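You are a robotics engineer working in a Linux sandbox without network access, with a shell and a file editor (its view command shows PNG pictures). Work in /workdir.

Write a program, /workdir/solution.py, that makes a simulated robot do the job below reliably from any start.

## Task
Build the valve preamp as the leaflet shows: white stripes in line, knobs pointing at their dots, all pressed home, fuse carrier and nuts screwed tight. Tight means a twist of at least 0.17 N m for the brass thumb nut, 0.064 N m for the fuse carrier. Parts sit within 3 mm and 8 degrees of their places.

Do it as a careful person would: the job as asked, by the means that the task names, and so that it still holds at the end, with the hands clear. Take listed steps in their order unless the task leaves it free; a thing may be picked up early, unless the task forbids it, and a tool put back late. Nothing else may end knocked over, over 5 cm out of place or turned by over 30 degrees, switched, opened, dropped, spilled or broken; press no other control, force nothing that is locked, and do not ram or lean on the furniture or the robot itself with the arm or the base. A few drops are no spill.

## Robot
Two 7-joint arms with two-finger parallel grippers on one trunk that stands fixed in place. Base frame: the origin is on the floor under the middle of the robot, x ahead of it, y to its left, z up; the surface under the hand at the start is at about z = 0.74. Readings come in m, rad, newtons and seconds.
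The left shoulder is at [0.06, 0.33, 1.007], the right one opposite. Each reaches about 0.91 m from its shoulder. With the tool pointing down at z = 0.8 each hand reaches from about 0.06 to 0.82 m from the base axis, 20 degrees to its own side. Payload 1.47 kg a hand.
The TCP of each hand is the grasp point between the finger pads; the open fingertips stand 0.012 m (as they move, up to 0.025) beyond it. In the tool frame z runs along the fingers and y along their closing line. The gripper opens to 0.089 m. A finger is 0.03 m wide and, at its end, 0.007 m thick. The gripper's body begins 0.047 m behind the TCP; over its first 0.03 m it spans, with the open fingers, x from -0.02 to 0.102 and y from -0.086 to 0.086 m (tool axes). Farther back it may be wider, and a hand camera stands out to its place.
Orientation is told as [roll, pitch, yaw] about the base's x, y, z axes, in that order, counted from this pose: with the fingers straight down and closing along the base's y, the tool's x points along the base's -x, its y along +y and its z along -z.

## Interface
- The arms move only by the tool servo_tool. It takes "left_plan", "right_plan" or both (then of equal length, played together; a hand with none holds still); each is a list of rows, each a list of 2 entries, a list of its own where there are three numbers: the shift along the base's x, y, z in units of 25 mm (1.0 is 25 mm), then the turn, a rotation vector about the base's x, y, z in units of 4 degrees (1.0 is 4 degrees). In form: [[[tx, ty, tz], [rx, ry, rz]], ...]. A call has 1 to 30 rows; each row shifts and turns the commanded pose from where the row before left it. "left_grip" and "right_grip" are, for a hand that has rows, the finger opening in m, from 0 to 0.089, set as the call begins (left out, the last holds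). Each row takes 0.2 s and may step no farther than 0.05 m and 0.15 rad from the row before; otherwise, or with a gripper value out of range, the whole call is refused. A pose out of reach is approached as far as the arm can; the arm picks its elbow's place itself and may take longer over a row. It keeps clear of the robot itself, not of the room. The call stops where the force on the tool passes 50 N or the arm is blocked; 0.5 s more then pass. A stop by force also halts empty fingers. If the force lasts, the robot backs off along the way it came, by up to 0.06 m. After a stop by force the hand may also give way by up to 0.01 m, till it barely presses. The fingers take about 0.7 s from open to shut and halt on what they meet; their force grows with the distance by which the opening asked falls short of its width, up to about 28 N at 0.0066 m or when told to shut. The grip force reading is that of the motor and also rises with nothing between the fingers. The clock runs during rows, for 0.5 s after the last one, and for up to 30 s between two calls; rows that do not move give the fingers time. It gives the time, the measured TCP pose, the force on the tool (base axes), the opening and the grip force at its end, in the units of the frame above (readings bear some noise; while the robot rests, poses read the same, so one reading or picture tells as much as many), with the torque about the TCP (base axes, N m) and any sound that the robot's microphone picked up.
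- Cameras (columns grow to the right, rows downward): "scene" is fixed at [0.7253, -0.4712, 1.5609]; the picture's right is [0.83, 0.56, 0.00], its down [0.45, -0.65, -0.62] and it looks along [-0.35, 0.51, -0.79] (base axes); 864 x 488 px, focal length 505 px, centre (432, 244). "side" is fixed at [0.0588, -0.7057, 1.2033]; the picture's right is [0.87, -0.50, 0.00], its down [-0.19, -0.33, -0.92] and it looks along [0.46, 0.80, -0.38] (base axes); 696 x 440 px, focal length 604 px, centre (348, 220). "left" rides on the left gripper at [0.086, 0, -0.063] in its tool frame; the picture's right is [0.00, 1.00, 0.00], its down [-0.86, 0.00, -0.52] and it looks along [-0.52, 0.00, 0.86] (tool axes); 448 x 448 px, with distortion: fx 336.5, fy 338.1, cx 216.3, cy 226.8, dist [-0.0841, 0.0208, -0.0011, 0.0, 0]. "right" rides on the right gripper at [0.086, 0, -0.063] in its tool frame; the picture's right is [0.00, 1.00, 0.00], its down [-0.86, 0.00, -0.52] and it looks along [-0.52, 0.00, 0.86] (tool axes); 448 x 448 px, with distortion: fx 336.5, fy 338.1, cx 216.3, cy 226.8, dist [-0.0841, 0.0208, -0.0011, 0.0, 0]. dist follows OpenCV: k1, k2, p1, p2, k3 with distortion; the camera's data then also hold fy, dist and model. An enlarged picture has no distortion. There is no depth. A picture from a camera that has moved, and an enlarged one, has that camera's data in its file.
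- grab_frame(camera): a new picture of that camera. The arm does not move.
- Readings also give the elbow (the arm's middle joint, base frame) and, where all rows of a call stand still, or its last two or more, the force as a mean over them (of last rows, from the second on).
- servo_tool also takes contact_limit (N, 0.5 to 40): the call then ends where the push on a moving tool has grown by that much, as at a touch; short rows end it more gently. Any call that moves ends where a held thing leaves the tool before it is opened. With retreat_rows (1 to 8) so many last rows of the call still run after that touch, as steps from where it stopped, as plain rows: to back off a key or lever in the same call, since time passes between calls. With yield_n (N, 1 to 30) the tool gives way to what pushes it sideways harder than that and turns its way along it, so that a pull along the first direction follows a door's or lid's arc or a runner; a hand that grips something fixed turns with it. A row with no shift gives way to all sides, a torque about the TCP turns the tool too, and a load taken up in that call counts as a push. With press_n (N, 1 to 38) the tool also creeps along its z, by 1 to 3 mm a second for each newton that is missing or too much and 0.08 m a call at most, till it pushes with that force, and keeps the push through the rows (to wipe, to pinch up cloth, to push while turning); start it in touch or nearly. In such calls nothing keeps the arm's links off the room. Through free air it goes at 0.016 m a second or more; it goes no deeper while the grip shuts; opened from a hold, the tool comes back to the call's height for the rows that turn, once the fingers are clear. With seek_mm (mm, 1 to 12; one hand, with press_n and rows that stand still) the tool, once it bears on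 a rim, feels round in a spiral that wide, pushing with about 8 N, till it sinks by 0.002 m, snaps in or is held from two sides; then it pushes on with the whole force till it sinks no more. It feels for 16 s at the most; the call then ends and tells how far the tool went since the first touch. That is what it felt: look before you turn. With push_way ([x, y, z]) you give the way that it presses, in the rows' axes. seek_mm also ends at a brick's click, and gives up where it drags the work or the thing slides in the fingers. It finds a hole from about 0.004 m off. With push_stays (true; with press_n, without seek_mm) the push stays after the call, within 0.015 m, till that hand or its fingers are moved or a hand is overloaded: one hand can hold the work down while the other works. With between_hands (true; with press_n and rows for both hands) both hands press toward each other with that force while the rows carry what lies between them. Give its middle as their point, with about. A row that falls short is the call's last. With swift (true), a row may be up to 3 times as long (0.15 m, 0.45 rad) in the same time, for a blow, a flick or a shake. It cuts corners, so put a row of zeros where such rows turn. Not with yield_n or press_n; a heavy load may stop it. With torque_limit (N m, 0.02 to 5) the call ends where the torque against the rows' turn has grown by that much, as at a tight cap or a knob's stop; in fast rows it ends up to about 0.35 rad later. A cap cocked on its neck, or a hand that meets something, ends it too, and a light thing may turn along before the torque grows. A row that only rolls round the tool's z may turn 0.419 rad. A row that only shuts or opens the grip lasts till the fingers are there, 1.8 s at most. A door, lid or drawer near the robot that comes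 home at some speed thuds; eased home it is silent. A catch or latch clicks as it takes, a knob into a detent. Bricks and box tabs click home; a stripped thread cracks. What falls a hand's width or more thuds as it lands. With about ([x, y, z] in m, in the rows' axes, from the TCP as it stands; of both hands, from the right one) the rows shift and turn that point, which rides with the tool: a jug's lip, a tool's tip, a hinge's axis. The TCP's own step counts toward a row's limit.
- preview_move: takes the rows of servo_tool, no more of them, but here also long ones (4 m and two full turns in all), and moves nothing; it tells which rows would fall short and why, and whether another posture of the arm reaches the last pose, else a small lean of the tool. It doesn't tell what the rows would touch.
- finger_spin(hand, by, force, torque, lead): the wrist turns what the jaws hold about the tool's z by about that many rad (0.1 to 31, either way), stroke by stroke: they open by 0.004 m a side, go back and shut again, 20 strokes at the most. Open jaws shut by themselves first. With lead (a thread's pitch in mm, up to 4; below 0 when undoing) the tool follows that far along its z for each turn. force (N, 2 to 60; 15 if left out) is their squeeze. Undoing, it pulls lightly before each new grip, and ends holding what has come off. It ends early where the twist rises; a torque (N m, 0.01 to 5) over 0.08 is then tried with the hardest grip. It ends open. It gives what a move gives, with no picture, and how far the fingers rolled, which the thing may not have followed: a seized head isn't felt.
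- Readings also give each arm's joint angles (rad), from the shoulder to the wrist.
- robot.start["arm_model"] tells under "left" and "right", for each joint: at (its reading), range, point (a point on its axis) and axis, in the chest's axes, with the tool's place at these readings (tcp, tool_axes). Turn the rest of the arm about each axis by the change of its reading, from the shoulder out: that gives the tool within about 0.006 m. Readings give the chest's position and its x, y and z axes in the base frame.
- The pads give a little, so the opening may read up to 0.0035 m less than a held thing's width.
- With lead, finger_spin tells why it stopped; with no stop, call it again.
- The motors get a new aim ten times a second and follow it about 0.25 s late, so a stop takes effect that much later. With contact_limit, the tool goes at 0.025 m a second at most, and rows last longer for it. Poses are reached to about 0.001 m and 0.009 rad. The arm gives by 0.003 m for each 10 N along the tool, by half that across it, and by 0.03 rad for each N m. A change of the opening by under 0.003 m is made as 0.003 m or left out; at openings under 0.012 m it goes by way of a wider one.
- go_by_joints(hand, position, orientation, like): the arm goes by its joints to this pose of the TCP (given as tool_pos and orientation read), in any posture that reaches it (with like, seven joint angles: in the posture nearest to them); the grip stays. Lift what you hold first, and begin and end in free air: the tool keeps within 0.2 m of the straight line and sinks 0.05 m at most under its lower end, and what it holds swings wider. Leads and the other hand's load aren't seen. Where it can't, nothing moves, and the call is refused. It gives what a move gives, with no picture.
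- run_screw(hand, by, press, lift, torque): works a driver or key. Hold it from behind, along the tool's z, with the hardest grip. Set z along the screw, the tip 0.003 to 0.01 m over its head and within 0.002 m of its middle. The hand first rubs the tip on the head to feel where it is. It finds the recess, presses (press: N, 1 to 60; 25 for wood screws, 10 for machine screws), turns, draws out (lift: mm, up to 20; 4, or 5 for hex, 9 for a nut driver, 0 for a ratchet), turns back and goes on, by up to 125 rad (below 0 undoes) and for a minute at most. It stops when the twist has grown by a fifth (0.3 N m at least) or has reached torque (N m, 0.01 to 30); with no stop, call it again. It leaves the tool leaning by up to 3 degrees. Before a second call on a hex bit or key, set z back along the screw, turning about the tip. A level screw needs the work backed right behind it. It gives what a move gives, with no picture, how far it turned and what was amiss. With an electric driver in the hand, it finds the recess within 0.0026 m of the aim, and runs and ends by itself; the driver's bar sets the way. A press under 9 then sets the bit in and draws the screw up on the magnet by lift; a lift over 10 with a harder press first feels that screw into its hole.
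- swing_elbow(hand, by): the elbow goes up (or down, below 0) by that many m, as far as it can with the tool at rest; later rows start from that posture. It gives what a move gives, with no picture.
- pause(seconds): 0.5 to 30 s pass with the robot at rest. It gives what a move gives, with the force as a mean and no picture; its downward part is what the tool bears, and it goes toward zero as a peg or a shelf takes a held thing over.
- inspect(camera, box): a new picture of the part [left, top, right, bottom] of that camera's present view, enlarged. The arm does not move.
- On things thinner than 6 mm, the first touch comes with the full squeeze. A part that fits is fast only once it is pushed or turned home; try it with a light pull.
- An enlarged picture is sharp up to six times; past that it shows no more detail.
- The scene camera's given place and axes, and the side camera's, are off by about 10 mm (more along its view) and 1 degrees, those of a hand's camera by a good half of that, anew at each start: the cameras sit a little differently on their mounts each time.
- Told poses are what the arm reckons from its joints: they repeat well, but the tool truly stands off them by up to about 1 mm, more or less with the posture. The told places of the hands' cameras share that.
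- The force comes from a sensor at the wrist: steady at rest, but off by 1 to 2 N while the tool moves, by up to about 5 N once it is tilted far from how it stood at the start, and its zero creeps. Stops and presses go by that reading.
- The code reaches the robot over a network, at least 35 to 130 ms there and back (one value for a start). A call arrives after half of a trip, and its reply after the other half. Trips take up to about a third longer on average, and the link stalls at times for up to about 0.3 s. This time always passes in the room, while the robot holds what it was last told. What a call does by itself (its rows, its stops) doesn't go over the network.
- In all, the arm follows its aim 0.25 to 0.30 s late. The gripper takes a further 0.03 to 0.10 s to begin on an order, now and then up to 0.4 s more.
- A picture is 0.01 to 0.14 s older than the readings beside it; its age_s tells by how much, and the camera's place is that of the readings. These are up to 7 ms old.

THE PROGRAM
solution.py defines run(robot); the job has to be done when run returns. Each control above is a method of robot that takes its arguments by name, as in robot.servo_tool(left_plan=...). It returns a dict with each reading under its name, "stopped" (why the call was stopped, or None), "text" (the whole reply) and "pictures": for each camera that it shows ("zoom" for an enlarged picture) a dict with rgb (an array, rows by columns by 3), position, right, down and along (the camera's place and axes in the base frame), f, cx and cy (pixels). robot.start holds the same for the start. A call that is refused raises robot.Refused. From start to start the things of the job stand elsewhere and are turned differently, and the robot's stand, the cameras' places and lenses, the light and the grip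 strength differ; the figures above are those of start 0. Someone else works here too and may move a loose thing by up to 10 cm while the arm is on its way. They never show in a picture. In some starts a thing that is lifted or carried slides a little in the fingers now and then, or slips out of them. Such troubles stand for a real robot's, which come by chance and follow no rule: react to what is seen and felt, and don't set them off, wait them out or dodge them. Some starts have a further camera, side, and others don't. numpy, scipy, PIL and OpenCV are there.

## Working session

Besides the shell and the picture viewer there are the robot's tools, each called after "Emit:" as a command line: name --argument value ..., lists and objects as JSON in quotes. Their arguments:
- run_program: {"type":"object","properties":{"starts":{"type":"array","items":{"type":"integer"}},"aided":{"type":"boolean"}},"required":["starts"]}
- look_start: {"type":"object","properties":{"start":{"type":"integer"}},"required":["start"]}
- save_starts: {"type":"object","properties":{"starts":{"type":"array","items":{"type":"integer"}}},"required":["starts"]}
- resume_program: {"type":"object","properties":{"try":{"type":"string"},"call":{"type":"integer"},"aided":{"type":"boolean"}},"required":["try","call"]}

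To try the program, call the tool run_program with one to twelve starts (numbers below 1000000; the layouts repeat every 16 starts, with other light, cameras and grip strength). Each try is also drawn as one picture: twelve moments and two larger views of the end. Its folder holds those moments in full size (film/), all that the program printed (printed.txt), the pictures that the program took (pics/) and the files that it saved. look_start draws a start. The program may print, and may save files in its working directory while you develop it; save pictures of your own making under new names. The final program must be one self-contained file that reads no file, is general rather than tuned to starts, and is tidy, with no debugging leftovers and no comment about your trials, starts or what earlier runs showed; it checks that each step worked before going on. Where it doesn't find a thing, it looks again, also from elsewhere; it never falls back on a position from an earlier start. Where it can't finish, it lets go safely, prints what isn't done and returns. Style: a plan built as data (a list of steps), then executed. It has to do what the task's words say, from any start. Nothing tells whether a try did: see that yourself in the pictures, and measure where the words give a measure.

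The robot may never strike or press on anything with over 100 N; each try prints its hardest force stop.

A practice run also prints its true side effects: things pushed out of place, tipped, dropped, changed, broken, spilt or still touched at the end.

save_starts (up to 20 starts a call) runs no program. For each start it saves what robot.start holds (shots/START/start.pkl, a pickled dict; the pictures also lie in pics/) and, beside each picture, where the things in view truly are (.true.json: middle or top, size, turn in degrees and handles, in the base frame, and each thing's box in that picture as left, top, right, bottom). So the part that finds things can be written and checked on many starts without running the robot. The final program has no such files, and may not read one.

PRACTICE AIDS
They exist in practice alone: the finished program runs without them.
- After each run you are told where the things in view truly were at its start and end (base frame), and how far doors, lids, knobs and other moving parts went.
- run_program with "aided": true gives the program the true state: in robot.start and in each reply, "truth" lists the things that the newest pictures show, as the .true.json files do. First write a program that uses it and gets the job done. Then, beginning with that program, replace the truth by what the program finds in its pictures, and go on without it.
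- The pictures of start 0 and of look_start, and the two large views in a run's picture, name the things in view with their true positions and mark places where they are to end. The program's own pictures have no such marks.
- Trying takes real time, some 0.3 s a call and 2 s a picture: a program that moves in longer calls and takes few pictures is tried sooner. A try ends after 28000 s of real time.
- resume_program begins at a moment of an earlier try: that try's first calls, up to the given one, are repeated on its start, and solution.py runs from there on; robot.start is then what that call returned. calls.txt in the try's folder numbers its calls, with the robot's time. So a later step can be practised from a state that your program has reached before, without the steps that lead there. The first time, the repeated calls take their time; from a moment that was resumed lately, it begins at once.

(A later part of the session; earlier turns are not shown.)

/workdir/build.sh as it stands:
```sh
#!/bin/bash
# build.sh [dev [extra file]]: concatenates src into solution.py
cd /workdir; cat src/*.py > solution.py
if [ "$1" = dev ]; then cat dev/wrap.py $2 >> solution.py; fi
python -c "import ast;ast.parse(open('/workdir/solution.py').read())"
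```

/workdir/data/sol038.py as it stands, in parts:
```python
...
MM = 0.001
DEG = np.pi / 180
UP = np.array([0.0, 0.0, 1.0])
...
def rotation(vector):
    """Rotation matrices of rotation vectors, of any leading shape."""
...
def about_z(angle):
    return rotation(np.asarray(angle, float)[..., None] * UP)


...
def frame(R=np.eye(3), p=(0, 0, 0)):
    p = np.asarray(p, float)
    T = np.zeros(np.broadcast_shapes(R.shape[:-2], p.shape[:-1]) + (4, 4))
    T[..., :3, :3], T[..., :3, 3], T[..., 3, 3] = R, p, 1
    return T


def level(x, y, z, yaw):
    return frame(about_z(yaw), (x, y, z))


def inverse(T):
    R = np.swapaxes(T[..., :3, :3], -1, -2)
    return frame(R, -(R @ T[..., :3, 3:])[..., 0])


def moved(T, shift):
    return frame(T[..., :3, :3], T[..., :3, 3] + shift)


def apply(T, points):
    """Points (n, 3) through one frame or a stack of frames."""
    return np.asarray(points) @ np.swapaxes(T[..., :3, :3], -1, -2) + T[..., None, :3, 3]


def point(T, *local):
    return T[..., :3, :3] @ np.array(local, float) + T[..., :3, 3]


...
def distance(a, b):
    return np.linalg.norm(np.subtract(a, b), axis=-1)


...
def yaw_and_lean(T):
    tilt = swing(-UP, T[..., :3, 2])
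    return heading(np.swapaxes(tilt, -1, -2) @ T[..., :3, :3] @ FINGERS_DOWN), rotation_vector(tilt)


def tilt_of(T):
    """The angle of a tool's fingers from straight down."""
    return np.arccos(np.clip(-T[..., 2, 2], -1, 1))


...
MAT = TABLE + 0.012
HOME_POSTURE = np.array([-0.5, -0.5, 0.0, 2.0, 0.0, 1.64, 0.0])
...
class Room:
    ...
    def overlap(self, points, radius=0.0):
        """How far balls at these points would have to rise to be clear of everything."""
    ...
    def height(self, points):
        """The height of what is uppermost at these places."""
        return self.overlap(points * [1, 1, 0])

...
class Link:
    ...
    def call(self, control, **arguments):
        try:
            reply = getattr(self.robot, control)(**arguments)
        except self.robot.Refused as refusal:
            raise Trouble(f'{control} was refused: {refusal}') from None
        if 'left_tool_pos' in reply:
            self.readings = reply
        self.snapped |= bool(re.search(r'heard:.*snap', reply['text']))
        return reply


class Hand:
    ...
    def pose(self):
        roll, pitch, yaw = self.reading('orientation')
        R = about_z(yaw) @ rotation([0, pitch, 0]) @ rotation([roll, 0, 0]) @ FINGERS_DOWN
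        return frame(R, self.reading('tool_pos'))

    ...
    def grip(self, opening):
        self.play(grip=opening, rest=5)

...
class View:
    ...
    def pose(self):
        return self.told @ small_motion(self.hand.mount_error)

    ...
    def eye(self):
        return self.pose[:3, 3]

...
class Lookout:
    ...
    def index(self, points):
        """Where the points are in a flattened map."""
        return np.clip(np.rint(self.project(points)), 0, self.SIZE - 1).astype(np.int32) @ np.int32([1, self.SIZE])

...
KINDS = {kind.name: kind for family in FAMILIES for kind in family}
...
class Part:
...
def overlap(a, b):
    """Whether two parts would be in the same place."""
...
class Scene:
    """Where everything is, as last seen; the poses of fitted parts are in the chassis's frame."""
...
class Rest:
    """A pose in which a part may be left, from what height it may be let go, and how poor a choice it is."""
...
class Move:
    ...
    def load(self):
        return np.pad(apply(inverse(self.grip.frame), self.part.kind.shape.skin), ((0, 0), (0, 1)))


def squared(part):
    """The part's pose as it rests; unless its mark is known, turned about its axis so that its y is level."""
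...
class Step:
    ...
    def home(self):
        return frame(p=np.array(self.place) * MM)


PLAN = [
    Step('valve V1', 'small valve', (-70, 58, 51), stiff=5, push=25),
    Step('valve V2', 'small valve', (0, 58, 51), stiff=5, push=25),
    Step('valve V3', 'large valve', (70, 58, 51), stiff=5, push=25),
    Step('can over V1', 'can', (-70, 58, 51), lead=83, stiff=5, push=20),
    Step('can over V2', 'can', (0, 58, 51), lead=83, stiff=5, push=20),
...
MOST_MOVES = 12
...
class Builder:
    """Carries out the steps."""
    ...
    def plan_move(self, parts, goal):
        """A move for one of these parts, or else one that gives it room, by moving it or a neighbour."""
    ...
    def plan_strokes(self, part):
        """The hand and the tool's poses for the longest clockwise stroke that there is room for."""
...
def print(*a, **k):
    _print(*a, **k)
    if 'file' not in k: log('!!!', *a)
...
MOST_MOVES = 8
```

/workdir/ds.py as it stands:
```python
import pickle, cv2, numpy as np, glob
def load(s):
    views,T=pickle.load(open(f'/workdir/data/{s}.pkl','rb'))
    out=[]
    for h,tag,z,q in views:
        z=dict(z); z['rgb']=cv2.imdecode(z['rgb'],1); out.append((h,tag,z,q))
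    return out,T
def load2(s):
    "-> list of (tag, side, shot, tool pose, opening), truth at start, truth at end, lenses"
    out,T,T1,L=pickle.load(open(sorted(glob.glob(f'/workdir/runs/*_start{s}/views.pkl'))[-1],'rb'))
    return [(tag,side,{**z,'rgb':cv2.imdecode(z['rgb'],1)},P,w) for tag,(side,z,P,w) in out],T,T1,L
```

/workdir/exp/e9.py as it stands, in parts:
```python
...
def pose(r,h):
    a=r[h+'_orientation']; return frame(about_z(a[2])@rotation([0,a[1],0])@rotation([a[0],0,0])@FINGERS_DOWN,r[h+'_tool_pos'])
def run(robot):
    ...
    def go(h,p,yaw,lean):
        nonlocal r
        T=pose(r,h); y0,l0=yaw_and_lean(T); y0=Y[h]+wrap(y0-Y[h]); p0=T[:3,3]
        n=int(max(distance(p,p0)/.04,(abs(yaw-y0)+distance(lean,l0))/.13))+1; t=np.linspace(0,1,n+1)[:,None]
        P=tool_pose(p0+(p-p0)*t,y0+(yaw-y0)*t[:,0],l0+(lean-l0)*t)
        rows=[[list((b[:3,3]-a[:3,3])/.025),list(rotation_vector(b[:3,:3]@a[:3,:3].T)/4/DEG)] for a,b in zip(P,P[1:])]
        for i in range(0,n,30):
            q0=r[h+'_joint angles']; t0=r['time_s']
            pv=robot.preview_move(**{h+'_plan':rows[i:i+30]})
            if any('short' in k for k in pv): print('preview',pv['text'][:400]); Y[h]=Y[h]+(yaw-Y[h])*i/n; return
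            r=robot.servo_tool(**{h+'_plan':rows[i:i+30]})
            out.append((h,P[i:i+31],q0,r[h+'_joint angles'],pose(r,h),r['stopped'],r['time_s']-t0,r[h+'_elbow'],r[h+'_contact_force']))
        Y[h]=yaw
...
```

```bash
cd /workdir && cat dev/t_plan.py; python - <<'P'
import json,glob,numpy as np
rows={}
for s in range(16):
    f=glob.glob(f'/workdir/shots/{s}/pics/*scene.true.json')
    t=json.load(open(f[0])); t=t if isinstance(t,list) else t.get('things',t)
    caps=[np.array(o['centre']) for o in t if 'capacitor' in o['name']]
    if len(caps)<2: print('skip',s); continue
    a,b=sorted(caps,key=lambda c:c[0]); yaw=np.arctan2(*(b-a)[1::-1])-np.pi/2
    R=np.array([[np.cos(yaw),-np.sin(yaw)],[np.sin(yaw),np.cos(yaw)]])
    o0=(a+b)[:2]/2-R@[.22,-.005]
    for o in t:
        p=R.T@(np.array(o['centre'][:2])-o0)*1e3
        rows.setdefault(o['name'],[]).append('%.0f,%.0f%s'%(p[0],p[1],{.752:'T',.754:'T',.759:'T',.786:'L'}.get(round(o['centre'][2],3),'')))
for k,v in rows.items(): print(k,' '.join(v))
P
```

```text
from t_find import *
class FakeRobot:
    def __init__(s,n): s.start=pickle.load(open(f'/workdir/shots/{n}/start.pkl','rb'))
STEPS=[('V1','small valve',-70,58,51),('V2','small valve',0,58,51),('V3','large valve',70,58,51),('can1','can',-70,58,50),('can2','can',0,58,50),
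 ('C1','capacitor',-25,0,52),('C2','capacitor',40,0,52),('T1','transformer',-90,0,51),('F1','fuse carrier',100,0,56),('gain','red knob',-100,-58,53),('tone','blue knob',-45,-58,53),('level','yellow knob',10,-58,53),('guard','guard',0,58,146),('n1','nut',-122,58,160),('n2','nut',122,58,160)]
def scene_of(s):
    f=f'/workdir/data/scene{s}.pkl'
    if not os.path.exists(f):
        sc,L,V,T=setup(s); sc.find_parts(L); pickle.dump((sc.bench,sc.chassis,[(p.kind.name,p.pose) for p in sc.loose]),open(f,'wb'))
    sc=Scene(None,None,[],[]); sc.bench,sc.chassis,l=pickle.load(open(f,'rb')); sc.loose=[Part(KINDS[n],P) for n,P in l]; return sc
def text(m):
    return '%s t%d>%d w%d c%.1f%s%s'%(m.hand.side[0],tilt_of(m.pick)/DEG+.5,tilt_of(m.put)/DEG+.5,m.grip.width/MM,m.grip.cost,' hole' if m.rest.in_hole else ' lie' if m.rest.pose[2,2]<.5 else '',' drop%.0f'%(d*1e3) if (d:=(m.put@inverse(m.grip.frame))[2,3]-m.rest.pose[2,3])>1e-4 else '')
def do(m):
    m.part.pose=m.put@inverse(m.pick)@squared(m.part); m.part.pose[2,3]=m.rest.pose[2,3]
if __name__=='__main__':
  rng=np.random.default_rng(0)
  for s in [int(a) for a in sys.argv[1:]]:
    sc=scene_of(s); link=Link(FakeRobot(s)); hands=[Hand(link,x) for x in('left','right')]; print('start',s,len(sc.loose))
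    for name,kind,x,y,z in STEPS:
        kind=KINDS[kind]; G=sc.chassis@level(x*MM,y*MM,z*MM,0); goal=Rest(G); o=[]
        part=sorted([p for p in sc.loose if p.kind is kind],key=lambda p:not p.upright)[0]; t=time.time()
        for i in range(6):
            if kind.mark is not None and part.upright: part.pose=level(*part.pose[:3,3],rng.uniform(0,6.28)) if not part.marked else part.pose; part.marked=True
            P=Planner(hands,sc,part); m=P.next_move(goal)
            if m is None:
                for q in sorted([q for q in sc.loose if q is not part and q.kind.shape is not GUARD and distance(q.middle,part.middle)<.1],key=lambda q:distance(q.middle,part.middle)):
                    m=Planner(hands,sc,q).move_aside(part)
                    if m: o.append('aside '+q.kind.name); break
            if m is None: o.append('NO PLAN (picks %d)'%np.isfinite(P.picks).sum()); break
            o.append(text(m)); do(m)
            if m.rest is goal: break
        sc.loose.remove(part); sc.fitted.append(Part(kind,level(x*MM,y*MM,z*MM,0)))
        if len(o)>1 or 'NO' in o[0] or ' t0>0' not in o[0]: print('  ',name,' | '.join(o),'%.0fs'%(time.time()-t),flush=True)
preamp chassis 9,13 0,1 -24,1 0,-1 -37,6 0,0 23,-44 1,1 0,0 0,3 -0,-0 0,-1 -0,1 -0,-1 0,-1 1,1
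black valve guard 360,1 360,-1 360,0 360,0 360,-1 360,-1 360,-1 361,-1 360,-0 360,-1 360,0 360,0 360,-1 360,1 360,1 361,-1
small valve -220,-44 -221,96 -272,-36 -219,101 -220,-39 -220,101 -178,-65 -220,99 -220,-37 -219,103 -176,-25L -220,101 -220,-36 -219,104 -220,-38 -175,95L -174,-36 -262,94 -175,-51 -258,134 -296,-61 -273,84 -220,-41 -176,84 -220,-37 -276,114 -220,-43 -221,97 -167,-102 -173,97 -275,-90 -219,102
large valve -221,26 -219,31 -220,31 -219,29 -220,33 -220,31 -220,33 -220,32 -220,31 -219,35 -220,30 -220,29 -220,33 -220,27 -220,26 -220,32
red input transformer -325,30 -31,-164 -13,-144 -154,-132 -43,-137 -88,-128 -178,-133 -370,-136 -290,-56 -294,208 -108,-159 -92,-151 -289,-72 -36,-152 -359,-114 -265,-22
blue capacitor 220,-40 220,30 220,-40 220,30 220,-40 220,30 220,-40 220,30 220,-40 220,30 220,-40 220,30 220,-40 220,30 220,-40 220,30 220,-40 220,30 220,-40 220,30 220,-40 220,30 220,-40 220,30 220,-40 220,30 220,-40 220,30 220,-40 220,30 220,-40 220,30
screening can -272,185 -351,171 -271,182 -375,-130 -347,-146 -278,138 -356,-5 -313,-101 -315,151 -373,-103 -299,205 -362,90 -353,-157 -375,25 -348,59 -294,19 -264,171 -374,-70 -82,-131 -281,13 -363,128 -294,155 -272,-121 -375,-37 -371,68 -290,202 -298,160 -270,70 -313,184 -372,135 -346,165 -247,207
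brass thumb nut -265,-119 -348,-90 -323,-92 -361,8 -364,-88 -291,-44 -255,-163 -292,-20 -319,-140 -354,-7 -320,-111 -259,-17 -305,-81 -322,-37 -259,-84 -290,-42 -321,-155 -275,8 -291,-104 -344,-48 -346,-79 -358,-33 -321,-131 -290,-46 -346,-68 -301,8 -312,-149 -267,-8 -296,-141 -275,-33 -306,-158 -344,-27
fuse carrier 223,-161 146,-115 211,-172T 183,-115 144,-90 167,-145 219,-110 220,-110 184,-136 115,-166 186,-188T 180,-86 124,-120 264,-83 207,-168 147,-150
red pointer knob 298,-25 293,-24 292,-70 268,-67 313,-11 290,-41 289,1 430,-51T 284,-22 271,-18 297,-59 290,-40 274,-21 290,-39 274,-34 278,-72
blue pointer knob 271,67 305,67 269,63 242,76 290,48 226,83 298,78 269,0 279,47 290,29 293,13 290,31 304,29 298,72 295,70 290,29
yellow pointer knob 263,-124 241,-162 309,-150 265,-142 303,-157 309,-87 286,-77 298,-170 287,-87 288,-99 281,-137 295,-121 274,-99 305,-151 277,-167 266,-181T
```

```bash
cd /workdir/dev && cat > mc.py <<'P'
"mc.py lo hi [wild]: random layouts, planner only"
from lab import *
class FakeRobot:
    def __init__(s,n): s.start=pickle.load(open(f'/workdir/shots/{n}/start.pkl','rb'))
def text(m):
    return '%s:%s t%d>%d w%d c%.1f%s'%(m.part.kind.name[:5],m.hand.side[0],tilt_of(m.pick)/DEG+.5,tilt_of(m.put)/DEG+.5,m.grip.width/MM,m.grip.cost,' hole' if m.rest.in_hole else ' lie' if abs(m.rest.pose[2,2])<.5 else ' inv' if m.rest.pose[2,2]<0 else '')
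def layout(seed,wild):
    rng=np.random.default_rng(seed); U=rng.uniform
    B=level(U(.43,.645),U(-.13,.13),MAT,U(-95,-83)*DEG)
    C=B@level(0,0,0,0)
    if U()<.25: C=B@level(U(-.03,.025),U(-.04,.01),0,U(-5,5)*DEG+np.pi*(U()<.7))
    sc=Scene(B,C,[],[Part(KINDS['guard'],np.eye(4))][:0])
    sc.loose.append(Part(KINDS['guard'],B@level(.36,0,.010,np.pi/2)))
    def rack(k,x,y,top): sc.loose.append(Part(KINDS[k],B@level(x*MM,y*MM,top*MM-KINDS[k].spigot,U(0,6.28))))
    def drop(k,xr,yr,tilt):
        kind=KINDS[k]; sh=kind.shape
        for _ in range(300):
            room=sc.room(); p=point(B,U(*xr)*MM,U(*yr)*MM,0); z=float(room.height(p[None])[0])
            if z>MAT+.001: continue
            R=about_z(U(0,6.28))@rotation([0,tilt*DEG,0])
            mid=p*[1,1,0]+(z+(sh.radius if tilt==90 else sh.length/2))*UP
            T=frame(R,mid-R@(sh.length/2*UP))
            if room.overlap(apply(T,sh.skin)+.0015*UP,.001).max()==0: sc.loose.append(Part(kind,T)); return
        drop(k,(xr[0]-20,xr[1]+20),(yr[0]-20,yr[1]+20),tilt)
    later=[]
    for k,y,p in(('small valve',-40,.5),('large valve',30,.3*wild),('small valve',100,.4)):
        if U()<p: later.append((k,(-300,-160),(y-65,y+40),90))
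        else: rack(k,-220,y,16)
    for y in(-40,30):
        if U()<.3*wild: later.append(('capacitor',(160,300),(y-60,y+60),90))
        else: rack('capacitor',220,y,24)
    for a in later: drop(*a)
    if U()<.12: rack('fuse carrier',220,-110,24)
    else: drop('fuse carrier',(110,270),(-195,-80),90 if U()<.85 else 180)
    odd=lambda: rng.choice([0,90,180],p=[.9-.3*wild,.08+.2*wild,.02+.1*wild])
    for k,y in(('red knob',-40),('blue knob',45),('yellow knob',-130)):
        t=odd(); drop(k,(225,315) if t==0 or U()<.5 else (225,440),(y-50,y+45),t)
    for y in(-120,-35): drop('nut',(-365,-250),(y-45,y+45),odd() if wild else 0)
    drop('transformer',*(((-370,-260),(-140,210)) if U()<.5 else ((-260,0),(-165,-120))),90)
    for _ in range(2): drop('can',(-378,-245),(-160,210),90)
    return sc
def builder(seed,sc):
    b=Builder(FakeRobot(seed%16)); b.scene=b.observer.scene=sc; rng=np.random.default_rng(seed+1000); truth={}
    rd=dict(b.link.readings); b.link.readings=rd
    for h in b.hands:
        rd[h.side+'_joint angles']=HOME_POSTURE; rd[h.side+'_tool_pos']=h.home[:3,3]; rd[h.side+'_orientation']=[0,0,yaw_and_lean(h.home)[0]]
    def study(p):
        T=truth.setdefault(p,p.pose); m=point(T,*p.kind.shape.middle)
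        R=rotation(rng.normal(0,.3*DEG if abs(T[2,2])>.9 else 1*DEG,3))
        p.pose=frame(R,m+rng.normal(0,.25*MM,3))@moved(T,-m); p.marked=p.kind.mark is not None and p.upright
    b.observer.study=study
    return b,truth,rng
def play(seed,wild,only=None):
    sc=layout(seed,wild); b,truth,rng=builder(seed,sc); out=[]; total=0
    for step in PLAN:
        kind=KINDS[step.kind]; o=[]; ok=False; t=time.time(); fails=0
        for i in range(MOST_MOVES):
            goal=Rest(moved(sc.chassis@step.home,step.thread*MM*UP))
            parts=sorted((p for p in sc.loose if p.kind is kind),key=lambda p:(not p.upright,distance(p.middle,goal.pose[:3,3])))
            if only and step.name!=only: m=None; ok=True; break
            try: m=b.plan_move(parts,goal)
            except Trouble as e:
                o.append('X'); fails+=1
                if fails==3: break
                continue
            o.append(text(m)); total+=1
            if m.rest is goal: ok=True; break
            P=m.put@inverse(m.pick)@squared(m.part); P[2,3]=m.rest.pose[2,3]
            if not m.rest.in_hole: P=moved(P,np.r_[rng.normal(0,.001,2),0])
            m.part.pose=truth[m.part]=P
        part=m.part if ok and m else parts[0]
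        if not ok:
            o.append('FAIL %s'%np.round(point(inverse(sc.bench),*part.middle)*1e3)); pickle.dump((seed,step.name,sc.bench,sc.chassis,[(p.kind.name,truth.get(p,p.pose)) for p in sc.loose],[(p.kind.name,p.pose) for p in sc.fitted]),open(f'/workdir/data/mcfail_{wild}_{seed}_{PLAN.index(step)}.pkl','wb'))
        sc.loose.remove(part); sc.fitted.append(Part(kind,step.home))
        if step.twist and not only:
            try: h,g,s=b.plan_strokes(sc.fitted[-1]); o+=['strokes t%d n%d'%(tilt_of(s[0])/DEG+.5,len(s))]*int(len(s)<10 or tilt_of(s[0])>DEG)
            except Trouble: o.append('FAIL strokes')
        if len(o)>3 or any(x[0] in 'XF' or 'strokes' in x for x in o) or only==step.name: out.append('   %s: %s %.0fs'%(step.name,' | '.join(o),time.time()-t))
    print('seed',seed,'bench %.2f %.2f'%tuple(sc.bench[:2,3]),'flip' if sc.chassis[1,0]>0 else '','moves',total,*['\n'+x for x in out],flush=True)
if __name__=='__main__':
    for seed in range(int(sys.argv[1]),int(sys.argv[2])): play(seed,int(sys.argv[3]) if len(sys.argv)>3 else 0,*sys.argv[4:])
P
export OMP_NUM_THREADS=1 OPENBLAS_NUM_THREADS=1; time python mc.py 0 2; (nohup python mc.py 2 40 > ../v/mc0.txt 2>&1 &); (nohup python mc.py 100 130 1 > ../v/mc1.txt 2>&1 &)
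```

```text
seed 0 bench 0.57 -0.06  moves 22
seed 1 bench 0.54 0.12  moves 19
real	1m1.070s
user	0m59.210s
sys	0m1.740s
```

```bash
cd /workdir && ./build.sh && cp solution.py data/sol039_clean.py && grep -c "" solution.py && grep -n "pickle\|open(" solution.py
```

```text
2025
```

Emit:
run_program --starts '[48,52,54,60,67,73,79,69,74,66,72,78]'

```text
start 48: the program ran to its end; ended at 2337 s after 834 calls; force stops 0; side effects: none; picture: runs/039_start48/film.png
truly, at the start (base frame, m): preamp chassis middle [0.475, 0.115, 0.834], turned 82.0 degrees; black valve guard middle [0.478, -0.236, 0.766], turned 3.0 degrees; small valve middle [0.408, 0.341, 0.791], turned -87.0 degrees; small valve middle [0.548, 0.349, 0.791], turned -87.0 degrees; large valve middle [0.478, 0.345, 0.799], turned -87.0 degrees; red input transformer middle [0.478, 0.45, 0.769], turned -111.0 degrees; blue capacitor middle [0.431, -0.098, 0.793], turned -87.0 degrees; screening can middle [0.635, 0.404, 0.771], turned 138.0 degrees; brass thumb nut middle [0.331, 0.383, 0.76], turned -72.0 degrees; blue capacitor middle [0.501, -0.094, 0.793], turned -87.0 degrees; screening can middle [0.617, 0.481, 0.771], turned -155.0 degrees; brass thumb nut middle [0.357, 0.467, 0.76], turned 148.0 degrees; fuse carrier middle [0.31, -0.106, 0.762], turned -163.0 degrees; red pointer knob middle [0.449, -0.175, 0.761], turned -158.0 degrees; blue pointer knob middle [0.54, -0.144, 0.761], turned -174.0 degrees; yellow pointer knob middle [0.349, -0.145, 0.761], turned -119.0 degrees
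truly, at the end (base frame, m): preamp chassis middle [0.475, 0.116, 0.834], turned 82.0 degrees; black valve guard middle [0.418, 0.124, 0.902], turned -99.0 degrees; small valve middle [0.408, 0.055, 0.839], turned 82.0 degrees; small valve middle [0.418, 0.124, 0.839], turned 82.0 degrees; large valve middle [0.429, 0.193, 0.848], turned 78.0 degrees; red input transformer middle [0.462, 0.026, 0.832], turned 82.0 degrees; blue capacitor middle [0.481, 0.155, 0.831], turned -68.0 degrees; screening can middle [0.407, 0.055, 0.844], turned 36.0 degrees; brass thumb nut middle [0.4, 0.003, 0.914], turned -30.0 degrees; blue capacitor middle [0.471, 0.091, 0.831], turned -143.0 degrees; screening can middle [0.418, 0.124, 0.844], turned 146.0 degrees; brass thumb nut middle [0.435, 0.245, 0.914], turned -82.0 degrees; fuse carrier middle [0.49, 0.214, 0.824], turned 146.0 degrees; red pointer knob middle [0.518, 0.008, 0.815], turned 82.0 degrees; blue pointer knob middle [0.526, 0.063, 0.815], turned 82.0 degrees; yellow pointer knob middle [0.534, 0.117, 0.815], turned 80.0 degrees
The preamp is built.

start 52: the program ran to its end; ended at 2482 s after 933 calls; force stops 0; side effects: none; picture: runs/039_start52/film.png
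truly, at the start (base frame, m): preamp chassis middle [0.513, 0.005, 0.834], turned 91.0 degrees; black valve guard middle [0.506, -0.392, 0.766], turned 0.0 degrees; small valve middle [0.47, 0.188, 0.791], turned -90.0 degrees; small valve middle [0.61, 0.187, 0.791], turned -90.0 degrees; large valve middle [0.54, 0.188, 0.799], turned -90.0 degrees; red input transformer middle [0.37, 0.011, 0.769], turned -135.0 degrees; blue capacitor middle [0.467, -0.252, 0.793], turned -90.0 degrees; screening can middle [0.658, 0.283, 0.771], turned -150.0 degrees; brass thumb nut middle [0.367, 0.287, 0.76], turned 30.0 degrees; blue capacitor middle [0.537, -0.252, 0.793], turned -90.0 degrees; screening can middle [0.404, 0.341, 0.771], turned -93.0 degrees; brass thumb nut middle [0.5, 0.322, 0.76], turned 35.0 degrees; fuse carrier middle [0.417, -0.176, 0.761], turned 55.0 degrees; red pointer knob middle [0.496, -0.345, 0.761], turned -2.0 degrees; blue pointer knob middle [0.555, -0.322, 0.761], turned 132.0 degrees; yellow pointer knob middle [0.35, -0.335, 0.761], turned 131.0 degrees
truly, at the end (base frame, m): preamp chassis middle [0.513, 0.005, 0.834], turned 90.0 degrees; black valve guard middle [0.455, 0.005, 0.902], turned -90.0 degrees; small valve middle [0.456, -0.066, 0.839], turned 90.0 degrees; small valve middle [0.455, 0.004, 0.839], turned 91.0 degrees; large valve middle [0.454, 0.074, 0.848], turned 92.0 degrees; red input transformer middle [0.514, -0.085, 0.832], turned 91.0 degrees; blue capacitor middle [0.513, 0.045, 0.831], turned -29.0 degrees; screening can middle [0.456, -0.066, 0.844], turned 15.0 degrees; brass thumb nut middle [0.456, -0.118, 0.914], turned 36.0 degrees; blue capacitor middle [0.513, -0.02, 0.831], turned 135.0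 degrees; screening can middle [0.455, 0.004, 0.844], turned -95.0 degrees; brass thumb nut middle [0.454, 0.126, 0.914], turned -65.0 degrees; fuse carrier middle [0.512, 0.105, 0.824], turned -163.0 degrees; red pointer knob middle [0.572, -0.095, 0.815], turned 91.0 degrees; blue pointer knob middle [0.572, -0.04, 0.815], turned 90.0 degrees; yellow pointer knob middle [0.571, 0.015, 0.815], turned 90.0 degrees
knob LEVEL: the yellow knob has moved
The preamp is built.

start 54: the program ran to its end; ended at 2206 s after 777 calls; force stops 0; side effects: none; picture: runs/039_start54/film.png
truly, at the start (base frame, m): preamp chassis middle [0.441, 0.048, 0.834], turned 86.0 degrees; black valve guard middle [0.508, -0.285, 0.766], turned 4.0 degrees; small valve middle [0.432, 0.291, 0.791], turned -86.0 degrees; small valve middle [0.571, 0.3, 0.791], turned -86.0 degrees; large valve middle [0.501, 0.296, 0.799], turned -86.0 degrees; red input transformer middle [0.338, 0.242, 0.769], turned -92.0 degrees; blue capacitor middle [0.459, -0.148, 0.793], turned -86.0 degrees; screening can middle [0.302, 0.415, 0.771], turned 129.0 degrees; brass thumb nut middle [0.381, 0.373, 0.76], turned 8.0 degrees; blue capacitor middle [0.529, -0.143, 0.793], turned -86.0 degrees; screening can middle [0.482, 0.45, 0.771], turned 58.0 degrees; brass thumb nut middle [0.423, 0.393, 0.76], turned 75.0 degrees; fuse carrier middle [0.389, -0.152, 0.774], turned -86.0 degrees; red pointer knob middle [0.505, -0.214, 0.761], turned -4.0 degrees; blue pointer knob middle [0.582, -0.217, 0.761], turned -41.0 degrees; yellow pointer knob middle [0.427, -0.216, 0.761], turned -69.0 degrees
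truly, at the end (base frame, m): preamp chassis middle [0.441, 0.048, 0.834], turned 86.0 degrees; black valve guard middle [0.384, 0.054, 0.902], turned -94.0 degrees; small valve middle [0.378, -0.017, 0.84], turned 85.0 degrees; small valve middle [0.383, 0.053, 0.839], turned 86.0 degrees; large valve middle [0.388, 0.123, 0.847], turned 85.0 degrees; red input transformer middle [0.434, -0.041, 0.832], turned 86.0 degrees; blue capacitor middle [0.439, 0.023, 0.831], turned 101.0 degrees; screening can middle [0.378, -0.017, 0.844], turned -141.0 degrees; brass thumb nut middle [0.374, -0.069, 0.914], turned 100.0 degrees; blue capacitor middle [0.444, 0.088, 0.831], turned -19.0 degrees; screening can middle [0.383, 0.053, 0.844], turned 86.0 degrees; brass thumb nut middle [0.392, 0.174, 0.914], turned 44.0 degrees; fuse carrier middle [0.448, 0.148, 0.824], turned 116.0 degrees; red pointer knob middle [0.491, -0.056, 0.815], turned 90.0 degrees; blue pointer knob middle [0.495, -0.001, 0.815], turned 87.0 degrees; yellow pointer knob middle [0.499, 0.054, 0.815], turned 85.0 degrees
The preamp is built.

start 60: the program ran to its end; ended at 2787 s after 1039 calls; force stops 0; side effects: none; picture: runs/039_start60/film.png
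truly, at the start (base frame, m): preamp chassis middle [0.445, -0.024, 0.834], turned -90.0 degrees; black valve guard middle [0.448, -0.384, 0.766], turned 0.0 degrees; small valve middle [0.404, 0.195, 0.791], turned -90.0 degrees; small valve middle [0.554, 0.253, 0.767], turned -22.0 degrees; large valve middle [0.474, 0.196, 0.799], turned -90.0 degrees; red input transformer middle [0.368, 0.263, 0.769], turned 39.0 degrees; blue capacitor middle [0.407, -0.245, 0.793], turned -90.0 degrees; screening can middle [0.507, 0.347, 0.771], turned -124.0 degrees; brass thumb nut middle [0.371, 0.321, 0.76], turned -151.0 degrees; blue capacitor middle [0.477, -0.244, 0.793], turned -90.0 degrees; screening can middle [0.642, 0.268, 0.771], turned -37.0 degrees; brass thumb nut middle [0.448, 0.277, 0.76], turned -111.0 degrees; fuse carrier middle [0.326, -0.15, 0.761], turned -74.0 degrees; red pointer knob middle [0.427, -0.299, 0.761], turned 78.0 degrees; blue pointer knob middle [0.477, -0.328, 0.761], turned -50.0 degrees; yellow pointer knob middle [0.349, -0.3, 0.761], turned -169.0 degrees
truly, at the end (base frame, m): preamp chassis middle [0.445, -0.024, 0.834], turned -90.0 degrees; black valve guard middle [0.504, -0.023, 0.902], turned 90.0 degrees; small valve middle [0.503, 0.046, 0.839], turned -90.0 degrees; small valve middle [0.503, -0.024, 0.839], turned -88.0 degrees; large valve middle [0.504, -0.094, 0.847], turned -90.0 degrees; red input transformer middle [0.445, 0.066, 0.832], turned -89.0 degrees; blue capacitor middle [0.446, -0.064, 0.831], turned 150.0 degrees; screening can middle [0.503, -0.024, 0.844], turned 1.0 degrees; brass thumb nut middle [0.504, -0.146, 0.914], turned -33.0 degrees; blue capacitor middle [0.445, 0.001, 0.831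], turned 150.0 degrees; screening can middle [0.503, 0.046, 0.844], turned 91.0 degrees; brass thumb nut middle [0.503, 0.098, 0.914], turned 58.0 degrees; fuse carrier middle [0.446, -0.124, 0.824], turned 91.0 degrees; red pointer knob middle [0.387, 0.075, 0.815], turned -89.0 degrees; blue pointer knob middle [0.387, 0.02, 0.815], turned -90.0 degrees; yellow pointer knob middle [0.388, -0.035, 0.815], turned -89.0 degrees
fuse carrier F1: the fuse carrier is not where it was seen
fuse carrier F1: the right hand fell short
The preamp is built.

start 67: the program ran to its end; ended at 3144 s after 1231 calls; force stops 0; side effects: none; picture: runs/039_start67/film.png
truly, at the start (base frame, m): preamp chassis middle [0.643, 0.047, 0.834], turned -87.0 degrees; black valve guard middle [0.659, -0.312, 0.766], turned 3.0 degrees; small valve middle [0.571, 0.223, 0.767], turned 103.0 degrees; small valve middle [0.733, 0.272, 0.791], turned -87.0 degrees; large valve middle [0.663, 0.268, 0.799], turned -87.0 degrees; red input transformer middle [0.505, 0.196, 0.769], turned 54.0 degrees; blue capacitor middle [0.613, -0.174, 0.793], turned -87.0 degrees; screening can middle [0.623, 0.403, 0.771], turned -35.0 degrees; brass thumb nut middle [0.47, 0.295, 0.76], turned -65.0 degrees; blue capacitor middle [0.683, -0.171, 0.793], turned -87.0 degrees; screening can middle [0.529, 0.356, 0.771], turned -149.0 degrees; brass thumb nut middle [0.611, 0.338, 0.76], turned -4.0 degrees; fuse carrier middle [0.537, -0.14, 0.761], turned 70.0 degrees; red pointer knob middle [0.588, -0.223, 0.761], turned 176.0 degrees; blue pointer knob middle [0.73, -0.191, 0.761], turned 45.0 degrees; yellow pointer knob middle [0.513, -0.223, 0.761], turned -45.0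 degrees
truly, at the end (base frame, m): preamp chassis middle [0.643, 0.047, 0.834], turned -88.0 degrees; black valve guard middle [0.702, 0.05, 0.902], turned 93.0 degrees; small valve middle [0.702, 0.049, 0.84], turned -88.0 degrees; small valve middle [0.699, 0.119, 0.84], turned -87.0 degrees; large valve middle [0.704, -0.02, 0.848], turned -87.0 degrees; red input transformer middle [0.64, 0.137, 0.832], turned -87.0 degrees; blue capacitor middle [0.645, 0.007, 0.831], turned -88.0 degrees; screening can middle [0.701, 0.049, 0.844], turned -177.0 degrees; brass thumb nut middle [0.706, -0.072, 0.914], turned 101.0 degrees; blue capacitor middle [0.642, 0.072, 0.831], turned -72.0 degrees; screening can middle [0.698, 0.119, 0.844], turned 50.0 degrees; brass thumb nut middle [0.696, 0.171, 0.914], turned -37.0 degrees; fuse carrier middle [0.647, -0.053, 0.824], turned 120.0 degrees; red pointer knob middle [0.581, 0.145, 0.815], turned -89.0 degrees; blue pointer knob middle [0.583, 0.09, 0.815], turned -92.0 degrees; yellow pointer knob middle [0.586, 0.035, 0.815], turned -86.0 degrees
valve V2: its mark is 8 degrees off; fitting it anew
transformer T1: the transformer has shifted in the fingers
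there is no place for the transformer
right thumb nut: the nut does not come tight
The preamp is built.

start 73: the program ran to its end; ended at 2810 s after 1008 calls; force stops 0; side effects: none; picture: runs/039_start73/film.png
truly, at the start (base frame, m): preamp chassis middle [0.561, -0.012, 0.834], turned -91.0 degrees; black valve guard middle [0.552, -0.372, 0.766], turned -1.0 degrees; small valve middle [0.51, 0.164, 0.767], turned 103.0 degrees; small valve middle [0.696, 0.244, 0.767], turned 101.0 degrees; large valve middle [0.596, 0.207, 0.799], turned -91.0 degrees; red input transformer middle [0.77, 0.279, 0.769], turned -78.0 degrees; blue capacitor middle [0.515, -0.231, 0.793], turned -91.0 degrees; screening can middle [0.428, 0.072, 0.771], turned -37.0 degrees; brass thumb nut middle [0.458, 0.281, 0.76], turned -91.0 degrees; blue capacitor middle [0.585, -0.232, 0.793], turned -91.0 degrees; screening can middle [0.575, 0.269, 0.771], turned -108.0 degrees; brass thumb nut middle [0.515, 0.333, 0.76], turned -150.0 degrees; fuse carrier middle [0.391, -0.124, 0.762], turned 152.0 degrees; red pointer knob middle [0.536, -0.282, 0.761], turned 19.0 degrees; blue pointer knob middle [0.583, -0.302, 0.761], turned -109.0 degrees; yellow pointer knob middle [0.455, -0.298, 0.761], turned 51.0 degrees
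truly, at the end (base frame, m): preamp chassis middle [0.561, -0.012, 0.834], turned -91.0 degrees; black valve guard middle [0.619, -0.013, 0.902], turned -91.0 degrees; small valve middle [0.618, -0.013, 0.839], turned -90.0 degrees; small valve middle [0.621, 0.057, 0.84], turned -91.0 degrees; large valve middle [0.616, -0.083, 0.848], turned -93.0 degrees; red input transformer middle [0.563, 0.078, 0.832], turned -92.0 degrees; blue capacitor middle [0.56, -0.052, 0.831], turned 58.0 degrees; screening can middle [0.619, -0.013, 0.844], turned -92.0 degrees; brass thumb nut middle [0.622, 0.109, 0.914], turned -28.0 degrees; blue capacitor middle [0.561, 0.013, 0.831], turned 89.0 degrees; screening can middle [0.62, 0.057, 0.844], turned 119.0 degrees; brass thumb nut middle [0.615, -0.135, 0.914], turned 101.0 degrees; fuse carrier middle [0.558, -0.112, 0.824], turned 105.0 degrees; red pointer knob middle [0.505, 0.09, 0.815], turned -91.0 degrees; blue pointer knob middle [0.504, 0.035, 0.815], turned -92.0 degrees; yellow pointer knob middle [0.502, -0.02, 0.815], turned -91.0 degrees
The preamp is built.

start 79: the program ran to its end; ended at 3051 s after 1110 calls; force stops 0; side effects: none; picture: runs/039_start79/film.png
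truly, at the start (base frame, m): preamp chassis middle [0.524, -0.075, 0.834], turned -89.0 degrees; black valve guard middle [0.527, -0.435, 0.766], turned 1.0 degrees; small valve middle [0.429, 0.199, 0.767], turned -58.0 degrees; small valve middle [0.622, 0.146, 0.791], turned -89.0 degrees; large valve middle [0.552, 0.146, 0.799], turned -89.0 degrees; red input transformer middle [0.497, 0.19, 0.769], turned 83.0 degrees; blue capacitor middle [0.486, -0.295, 0.793], turned -89.0 degrees; screening can middle [0.683, 0.274, 0.771], turned 84.0 degrees; brass thumb nut middle [0.361, 0.229, 0.76], turned 177.0 degrees; blue capacitor middle [0.556, -0.294, 0.793], turned -89.0 degrees; screening can middle [0.726, 0.175, 0.771], turned -138.0 degrees; brass thumb nut middle [0.491, 0.269, 0.76], turned -179.0 degrees; fuse carrier middle [0.375, -0.224, 0.761], turned 89.0 degrees; red pointer knob middle [0.455, -0.353, 0.761], turned -167.0 degrees; blue pointer knob middle [0.556, -0.364, 0.761], turned -107.0 degrees; yellow pointer knob middle [0.346, -0.343, 0.752], turned -88.0 degrees
truly, at the end (base frame, m): preamp chassis middle [0.523, -0.075, 0.834], turned -90.0 degrees; black valve guard middle [0.582, -0.074, 0.902], turned -90.0 degrees; small valve middle [0.581, -0.075, 0.839], turned -89.0 degrees; small valve middle [0.581, -0.005, 0.84], turned -90.0 degrees; large valve middle [0.581, -0.145, 0.847], turned -90.0 degrees; red input transformer middle [0.523, 0.015, 0.832], turned -90.0 degrees; blue capacitor middle [0.523, -0.115, 0.831], turned -150.0 degrees; screening can middle [0.581, -0.075, 0.844], turned 54.0 degrees; brass thumb nut middle [0.582, -0.197, 0.914], turned 94.0 degrees; blue capacitor middle [0.523, -0.05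, 0.831], turned -45.0 degrees; screening can middle [0.581, -0.005, 0.844], turned 43.0 degrees; brass thumb nut middle [0.581, 0.047, 0.914], turned -84.0 degrees; fuse carrier middle [0.524, -0.175, 0.824], turned 89.0 degrees; red pointer knob middle [0.465, 0.025, 0.815], turned -89.0 degrees; blue pointer knob middle [0.465, -0.03, 0.815], turned -89.0 degrees; yellow pointer knob middle [0.465, -0.085, 0.815], turned -90.0 degrees
knob LEVEL: there is no way to take the yellow knob
The preamp is built.

start 69: the program ran to its end; ended at 2987 s after 1101 calls; force stops 0; side effects: none; picture: runs/039_start69/film.png
truly, at the start (base frame, m): preamp chassis middle [0.547, -0.125, 0.834], turned -89.0 degrees; black valve guard middle [0.556, -0.485, 0.766], turned 1.0 degrees; small valve middle [0.517, 0.05, 0.786], turned -138.0 degrees; small valve middle [0.641, 0.098, 0.791], turned -89.0 degrees; large valve middle [0.571, 0.096, 0.799], turned -89.0 degrees; red input transformer middle [0.416, -0.041, 0.769], turned 13.0 degrees; blue capacitor middle [0.512, -0.346, 0.793], turned -89.0 degrees; screening can middle [0.744, 0.18, 0.771], turned 48.0 degrees; brass thumb nut middle [0.427, 0.192, 0.76], turned -26.0 degrees; blue capacitor middle [0.582, -0.344, 0.793], turned -89.0 degrees; screening can middle [0.626, 0.239, 0.771], turned -149.0 degrees; brass thumb nut middle [0.522, 0.133, 0.76], turned -174.0 degrees; fuse carrier middle [0.407, -0.296, 0.761], turned -88.0 degrees; red pointer knob middle [0.514, -0.416, 0.761], turned -77.0 degrees; blue pointer knob middle [0.636, -0.348, 0.761], turned 71.0 degrees; yellow pointer knob middle [0.469, -0.436, 0.761], turned -124.0 degrees
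truly, at the end (base frame, m): preamp chassis middle [0.545, -0.126, 0.834], turned -87.0 degrees; black valve guard middle [0.603, -0.124, 0.902], turned -88.0 degrees; small valve middle [0.603, -0.124, 0.839], turned -87.0 degrees; small valve middle [0.6, -0.054, 0.839], turned -87.0 degrees; large valve middle [0.606, -0.194, 0.848], turned -88.0 degrees; red input transformer middle [0.541, -0.037, 0.832], turned -87.0 degrees; blue capacitor middle [0.547, -0.166, 0.831], turned 122.0 degrees; screening can middle [0.6, -0.054, 0.844], turned -9.0 degrees; brass thumb nut middle [0.609, -0.246, 0.914], turned -78.0 degrees; blue capacitor middle [0.544, -0.101, 0.831], turned 168.0 degrees; screening can middle [0.603, -0.124, 0.844], turned 92.0 degrees; brass thumb nut middle [0.597, -0.002, 0.914], turned -121.0 degrees; fuse carrier middle [0.55, -0.226, 0.824], turned -43.0 degrees; red pointer knob middle [0.482, -0.029, 0.815], turned -86.0 degrees; blue pointer knob middle [0.485, -0.084, 0.815], turned -91.0 degrees; yellow pointer knob middle [0.488, -0.139, 0.815], turned -90.0 degrees
transformer T1: the fingers met something on their way to the transformer
knob GAIN: its mark is -8 degrees off; fitting it anew
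knob GAIN: the red knob would not go in
The preamp is built.

start 74: the program ran to its end; ended at 2957 s after 1127 calls; force stops 0; side effects: none; picture: runs/039_start74/film.png
truly, at the start (base frame, m): preamp chassis middle [0.434, -0.06, 0.834], turned -84.0 degrees; black valve guard middle [0.471, -0.418, 0.766], turned 6.0 degrees; small valve middle [0.345, 0.228, 0.767], turned 179.0 degrees; small valve middle [0.49, 0.22, 0.768], turned 112.0 degrees; large valve middle [0.442, 0.162, 0.799], turned -84.0 degrees; red input transformer middle [0.265, 0.031, 0.769], turned 3.0 degrees; blue capacitor middle [0.417, -0.283, 0.793], turned -84.0 degrees; screening can middle [0.525, 0.314, 0.771], turned -107.0 degrees; brass thumb nut middle [0.321, 0.275, 0.76], turned -150.0 degrees; blue capacitor middle [0.486, -0.276, 0.793], turned -84.0 degrees; screening can middle [0.559, 0.248, 0.771], turned -130.0 degrees; brass thumb nut middle [0.365, 0.293, 0.76], turned 98.0 degrees; fuse carrier middle [0.266, -0.264, 0.759], turned -167.0 degrees; red pointer knob middle [0.406, -0.362, 0.761], turned -127.0 degrees; blue pointer knob middle [0.477, -0.35, 0.761], turned 160.0 degrees; yellow pointer knob middle [0.325, -0.354, 0.761], turned 55.0 degrees
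truly, at the end (base frame, m): preamp chassis middle [0.434, -0.06, 0.834], turned -84.0 degrees; black valve guard middle [0.492, -0.054, 0.902], turned 96.0 degrees; small valve middle [0.492, -0.054, 0.84], turned -83.0 degrees; small valve middle [0.485, 0.016, 0.839], turned -84.0 degrees; large valve middle [0.499, -0.124, 0.847], turned -84.0 degrees; red input transformer middle [0.425, 0.03, 0.832], turned -84.0 degrees; blue capacitor middle [0.438, -0.1, 0.831], turned 140.0 degrees; screening can middle [0.492, -0.054, 0.844], turned 31.0 degrees; brass thumb nut middle [0.504, -0.175, 0.914], turned -24.0 degrees; blue capacitor middle [0.432, -0.035, 0.831], turned 5.0 degrees; screening can middle [0.485, 0.016, 0.844], turned 81.0 degrees; brass thumb nut middle [0.48, 0.067, 0.914], turned 118.0 degrees; fuse carrier middle [0.444, -0.159, 0.824], turned -129.0 degrees; red pointer knob middle [0.366, 0.034, 0.815], turned -83.0 degrees; blue pointer knob middle [0.372, -0.021, 0.815], turned -84.0 degrees; yellow pointer knob middle [0.378, -0.076, 0.815], turned -85.0 degrees
transformer T1: the left hand was stopped: stopped in row 1 (left hand): the held thing left the tool; the commanded pose is now the measured one
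transformer T1: the left hand was stopped: stopped in row 23 (left hand): the held thing left the tool; the commanded pose is now the measured one
The preamp is built.

start 66: the program ran to its end; ended at 2416 s after 888 calls; force stops 0; side effects: none; picture: runs/039_start66/film.png
truly, at the start (base frame, m): preamp chassis middle [0.572, 0.124, 0.834], turned -83.0 degrees; black valve guard middle [0.587, -0.26, 0.766], turned 2.0 degrees; small valve middle [0.523, 0.318, 0.791], turned -88.0 degrees; small valve middle [0.663, 0.324, 0.791], turned -88.0 degrees; large valve middle [0.593, 0.321, 0.799], turned -88.0 degrees; red input transformer middle [0.427, 0.106, 0.769], turned 75.0 degrees; blue capacitor middle [0.541, -0.122, 0.793], turned -88.0 degrees; screening can middle [0.411, 0.44, 0.771], turned 171.0 degrees; brass thumb nut middle [0.468, 0.459, 0.76], turned 67.0 degrees; blue capacitor middle [0.611, -0.119, 0.793], turned -88.0 degrees; screening can middle [0.698, 0.383, 0.771], turned -151.0 degrees; brass thumb nut middle [0.515, 0.388, 0.76], turned -88.0 degrees; fuse carrier middle [0.409, -0.119, 0.754], turned 152.0 degrees; red pointer knob middle [0.514, -0.195, 0.761], turned 38.0 degrees; blue pointer knob middle [0.646, -0.167, 0.761], turned -21.0 degrees; yellow pointer knob middle [0.435, -0.216, 0.761], turned -30.0 degrees
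truly, at the end (base frame, m): preamp chassis middle [0.572, 0.124, 0.834], turned -83.0 degrees; black valve guard middle [0.63, 0.13, 0.902], turned 96.0 degrees; small valve middle [0.629, 0.13, 0.839], turned -84.0 degrees; small valve middle [0.621, 0.2, 0.84], turned -83.0 degrees; large valve middle [0.638, 0.061, 0.847], turned -83.0 degrees; red input transformer middle [0.562, 0.213, 0.832], turned -84.0 degrees; blue capacitor middle [0.577, 0.084, 0.831], turned -53.0 degrees; screening can middle [0.63, 0.13, 0.844], turned -38.0 degrees; brass thumb nut middle [0.644, 0.009, 0.914], turned 169.0 degrees; blue capacitor middle [0.569, 0.148, 0.831], turned -83.0 degrees; screening can middle [0.621, 0.2, 0.844], turned 80.0 degrees; brass thumb nut middle [0.615, 0.251, 0.914], turned -132.0 degrees; fuse carrier middle [0.584, 0.024, 0.824], turned 96.0 degrees; red pointer knob middle [0.503, 0.216, 0.814], turned -84.0 degrees; blue pointer knob middle [0.509, 0.161, 0.815], turned -85.0 degrees; yellow pointer knob middle [0.516, 0.107, 0.815], turned -82.0 degrees
right thumb nut: the nut has moved
The preamp is built.

start 72: the program ran to its end; ended at 3258 s after 1231 calls; force stops 0; side effects: none; picture: runs/039_start72/film.png
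truly, at the start (base frame, m): preamp chassis middle [0.518, -0.039, 0.834], turned -93.0 degrees; black valve guard middle [0.497, -0.399, 0.766], turned -3.0 degrees; small valve middle [0.493, 0.137, 0.767], turned -85.0 degrees; small valve middle [0.627, 0.218, 0.767], turned -83.0 degrees; large valve middle [0.561, 0.179, 0.799], turned -93.0 degrees; red input transformer middle [0.478, 0.254, 0.769], turned -92.0 degrees; blue capacitor middle [0.465, -0.256, 0.793], turned -93.0 degrees; screening can middle [0.703, 0.215, 0.771], turned -179.0 degrees; brass thumb nut middle [0.381, 0.29, 0.76], turned 39.0 degrees; blue capacitor middle [0.535, -0.261, 0.793], turned -93.0 degrees; screening can middle [0.469, 0.339, 0.77], turned -151.0 degrees; brass thumb nut middle [0.541, 0.235, 0.76], turned 107.0 degrees; fuse carrier middle [0.37, -0.215, 0.761], turned -81.0 degrees; red pointer knob middle [0.479, -0.321, 0.761], turned -86.0 degrees; blue pointer knob middle [0.549, -0.321, 0.761], turned 76.0 degrees; yellow pointer knob middle [0.414, -0.321, 0.761], turned -47.0 degrees
truly, at the end (base frame, m): preamp chassis middle [0.518, -0.039, 0.834], turned -93.0 degrees; black valve guard middle [0.576, -0.044, 0.902], turned 86.0 degrees; small valve middle [0.576, -0.043, 0.839], turned -92.0 degrees; small valve middle [0.58, 0.027, 0.839], turned -93.0 degrees; large valve middle [0.572, -0.113, 0.847], turned -93.0 degrees; red input transformer middle [0.523, 0.051, 0.832], turned -94.0 degrees; blue capacitor middle [0.516, -0.079, 0.831], turned -18.0 degrees; screening can middle [0.58, 0.027, 0.844], turned -64.0 degrees; brass thumb nut middle [0.569, -0.164, 0.914], turned 11.0 degrees; blue capacitor middle [0.519, -0.014, 0.831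], turned -169.0 degrees; screening can middle [0.576, -0.043, 0.844], turned 27.0 degrees; brass thumb nut middle [0.583, 0.079, 0.914], turned 52.0 degrees; fuse carrier middle [0.512, -0.139, 0.824], turned -140.0 degrees; red pointer knob middle [0.466, 0.064, 0.815], turned -94.0 degrees; blue pointer knob middle [0.463, 0.009, 0.815], turned -94.0 degrees; yellow pointer knob middle [0.459, -0.046, 0.815], turned -93.0 degrees
transformer T1: the left hand was stopped: stopped in row 28 (left hand): the held thing left the tool; the commanded pose is now the measured one
right thumb nut: the left hand has no way there
The preamp is built.

start 78: the program ran to its end; ended at 3060 s after 1103 calls; force stops 0; side effects: none; picture: runs/039_start78/film.png
truly, at the start (base frame, m): preamp chassis middle [0.593, 0.065, 0.834], turned -85.0 degrees; black valve guard middle [0.621, -0.294, 0.766], turned 5.0 degrees; small valve middle [0.481, 0.225, 0.767], turned -89.0 degrees; small valve middle [0.679, 0.245, 0.767], turned -74.0 degrees; large valve middle [0.605, 0.287, 0.799], turned -85.0 degrees; red input transformer middle [0.455, 0.415, 0.769], turned 170.0 degrees; blue capacitor middle [0.57, -0.157, 0.793], turned -85.0 degrees; screening can middle [0.756, 0.391, 0.771], turned -84.0 degrees; brass thumb nut middle [0.433, 0.351, 0.76], turned -117.0 degrees; blue capacitor middle [0.64, -0.152, 0.793], turned -85.0 degrees; screening can middle [0.702, 0.446, 0.771], turned -74.0 degrees; brass thumb nut middle [0.542, 0.337, 0.76], turned -68.0 degrees; fuse carrier middle [0.441, -0.153, 0.762], turned -128.0 degrees; red pointer knob middle [0.58, -0.21, 0.761], turned 143.0 degrees; blue pointer knob middle [0.685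, -0.224, 0.761], turned -65.0 degrees; yellow pointer knob middle [0.447, -0.223, 0.761], turned 119.0 degrees
truly, at the end (base frame, m): preamp chassis middle [0.593, 0.065, 0.834], turned -85.0 degrees; black valve guard middle [0.651, 0.07, 0.902], turned 94.0 degrees; small valve middle [0.645, 0.139, 0.839], turned -83.0 degrees; small valve middle [0.651, 0.07, 0.839], turned -85.0 degrees; large valve middle [0.656, 0.0, 0.848], turned -86.0 degrees; red input transformer middle [0.586, 0.155, 0.832], turned -85.0 degrees; blue capacitor middle [0.596, 0.025, 0.831], turned -56.0 degrees; screening can middle [0.645, 0.14, 0.844], turned 169.0 degrees; brass thumb nut middle [0.66, -0.052, 0.914], turned 105.0 degrees; blue capacitor middle [0.591, 0.09, 0.831], turned -85.0 degrees; screening can middle [0.651, 0.07, 0.844], turned 168.0 degrees; brass thumb nut middle [0.641, 0.191, 0.914], turned -54.0 degrees; fuse carrier middle [0.601, -0.035, 0.824], turned -27.0 degrees; red pointer knob middle [0.527, 0.16, 0.815], turned -86.0 degrees; blue pointer knob middle [0.531, 0.105, 0.815], turned -84.0 degrees; yellow pointer knob middle [0.536, 0.051, 0.815], turned -85.0 degrees
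knob LEVEL: the right hand was stopped: stopped in row 4 (right hand): the held thing left the tool; the commanded pose is now the measured one
The preamp is built.
```

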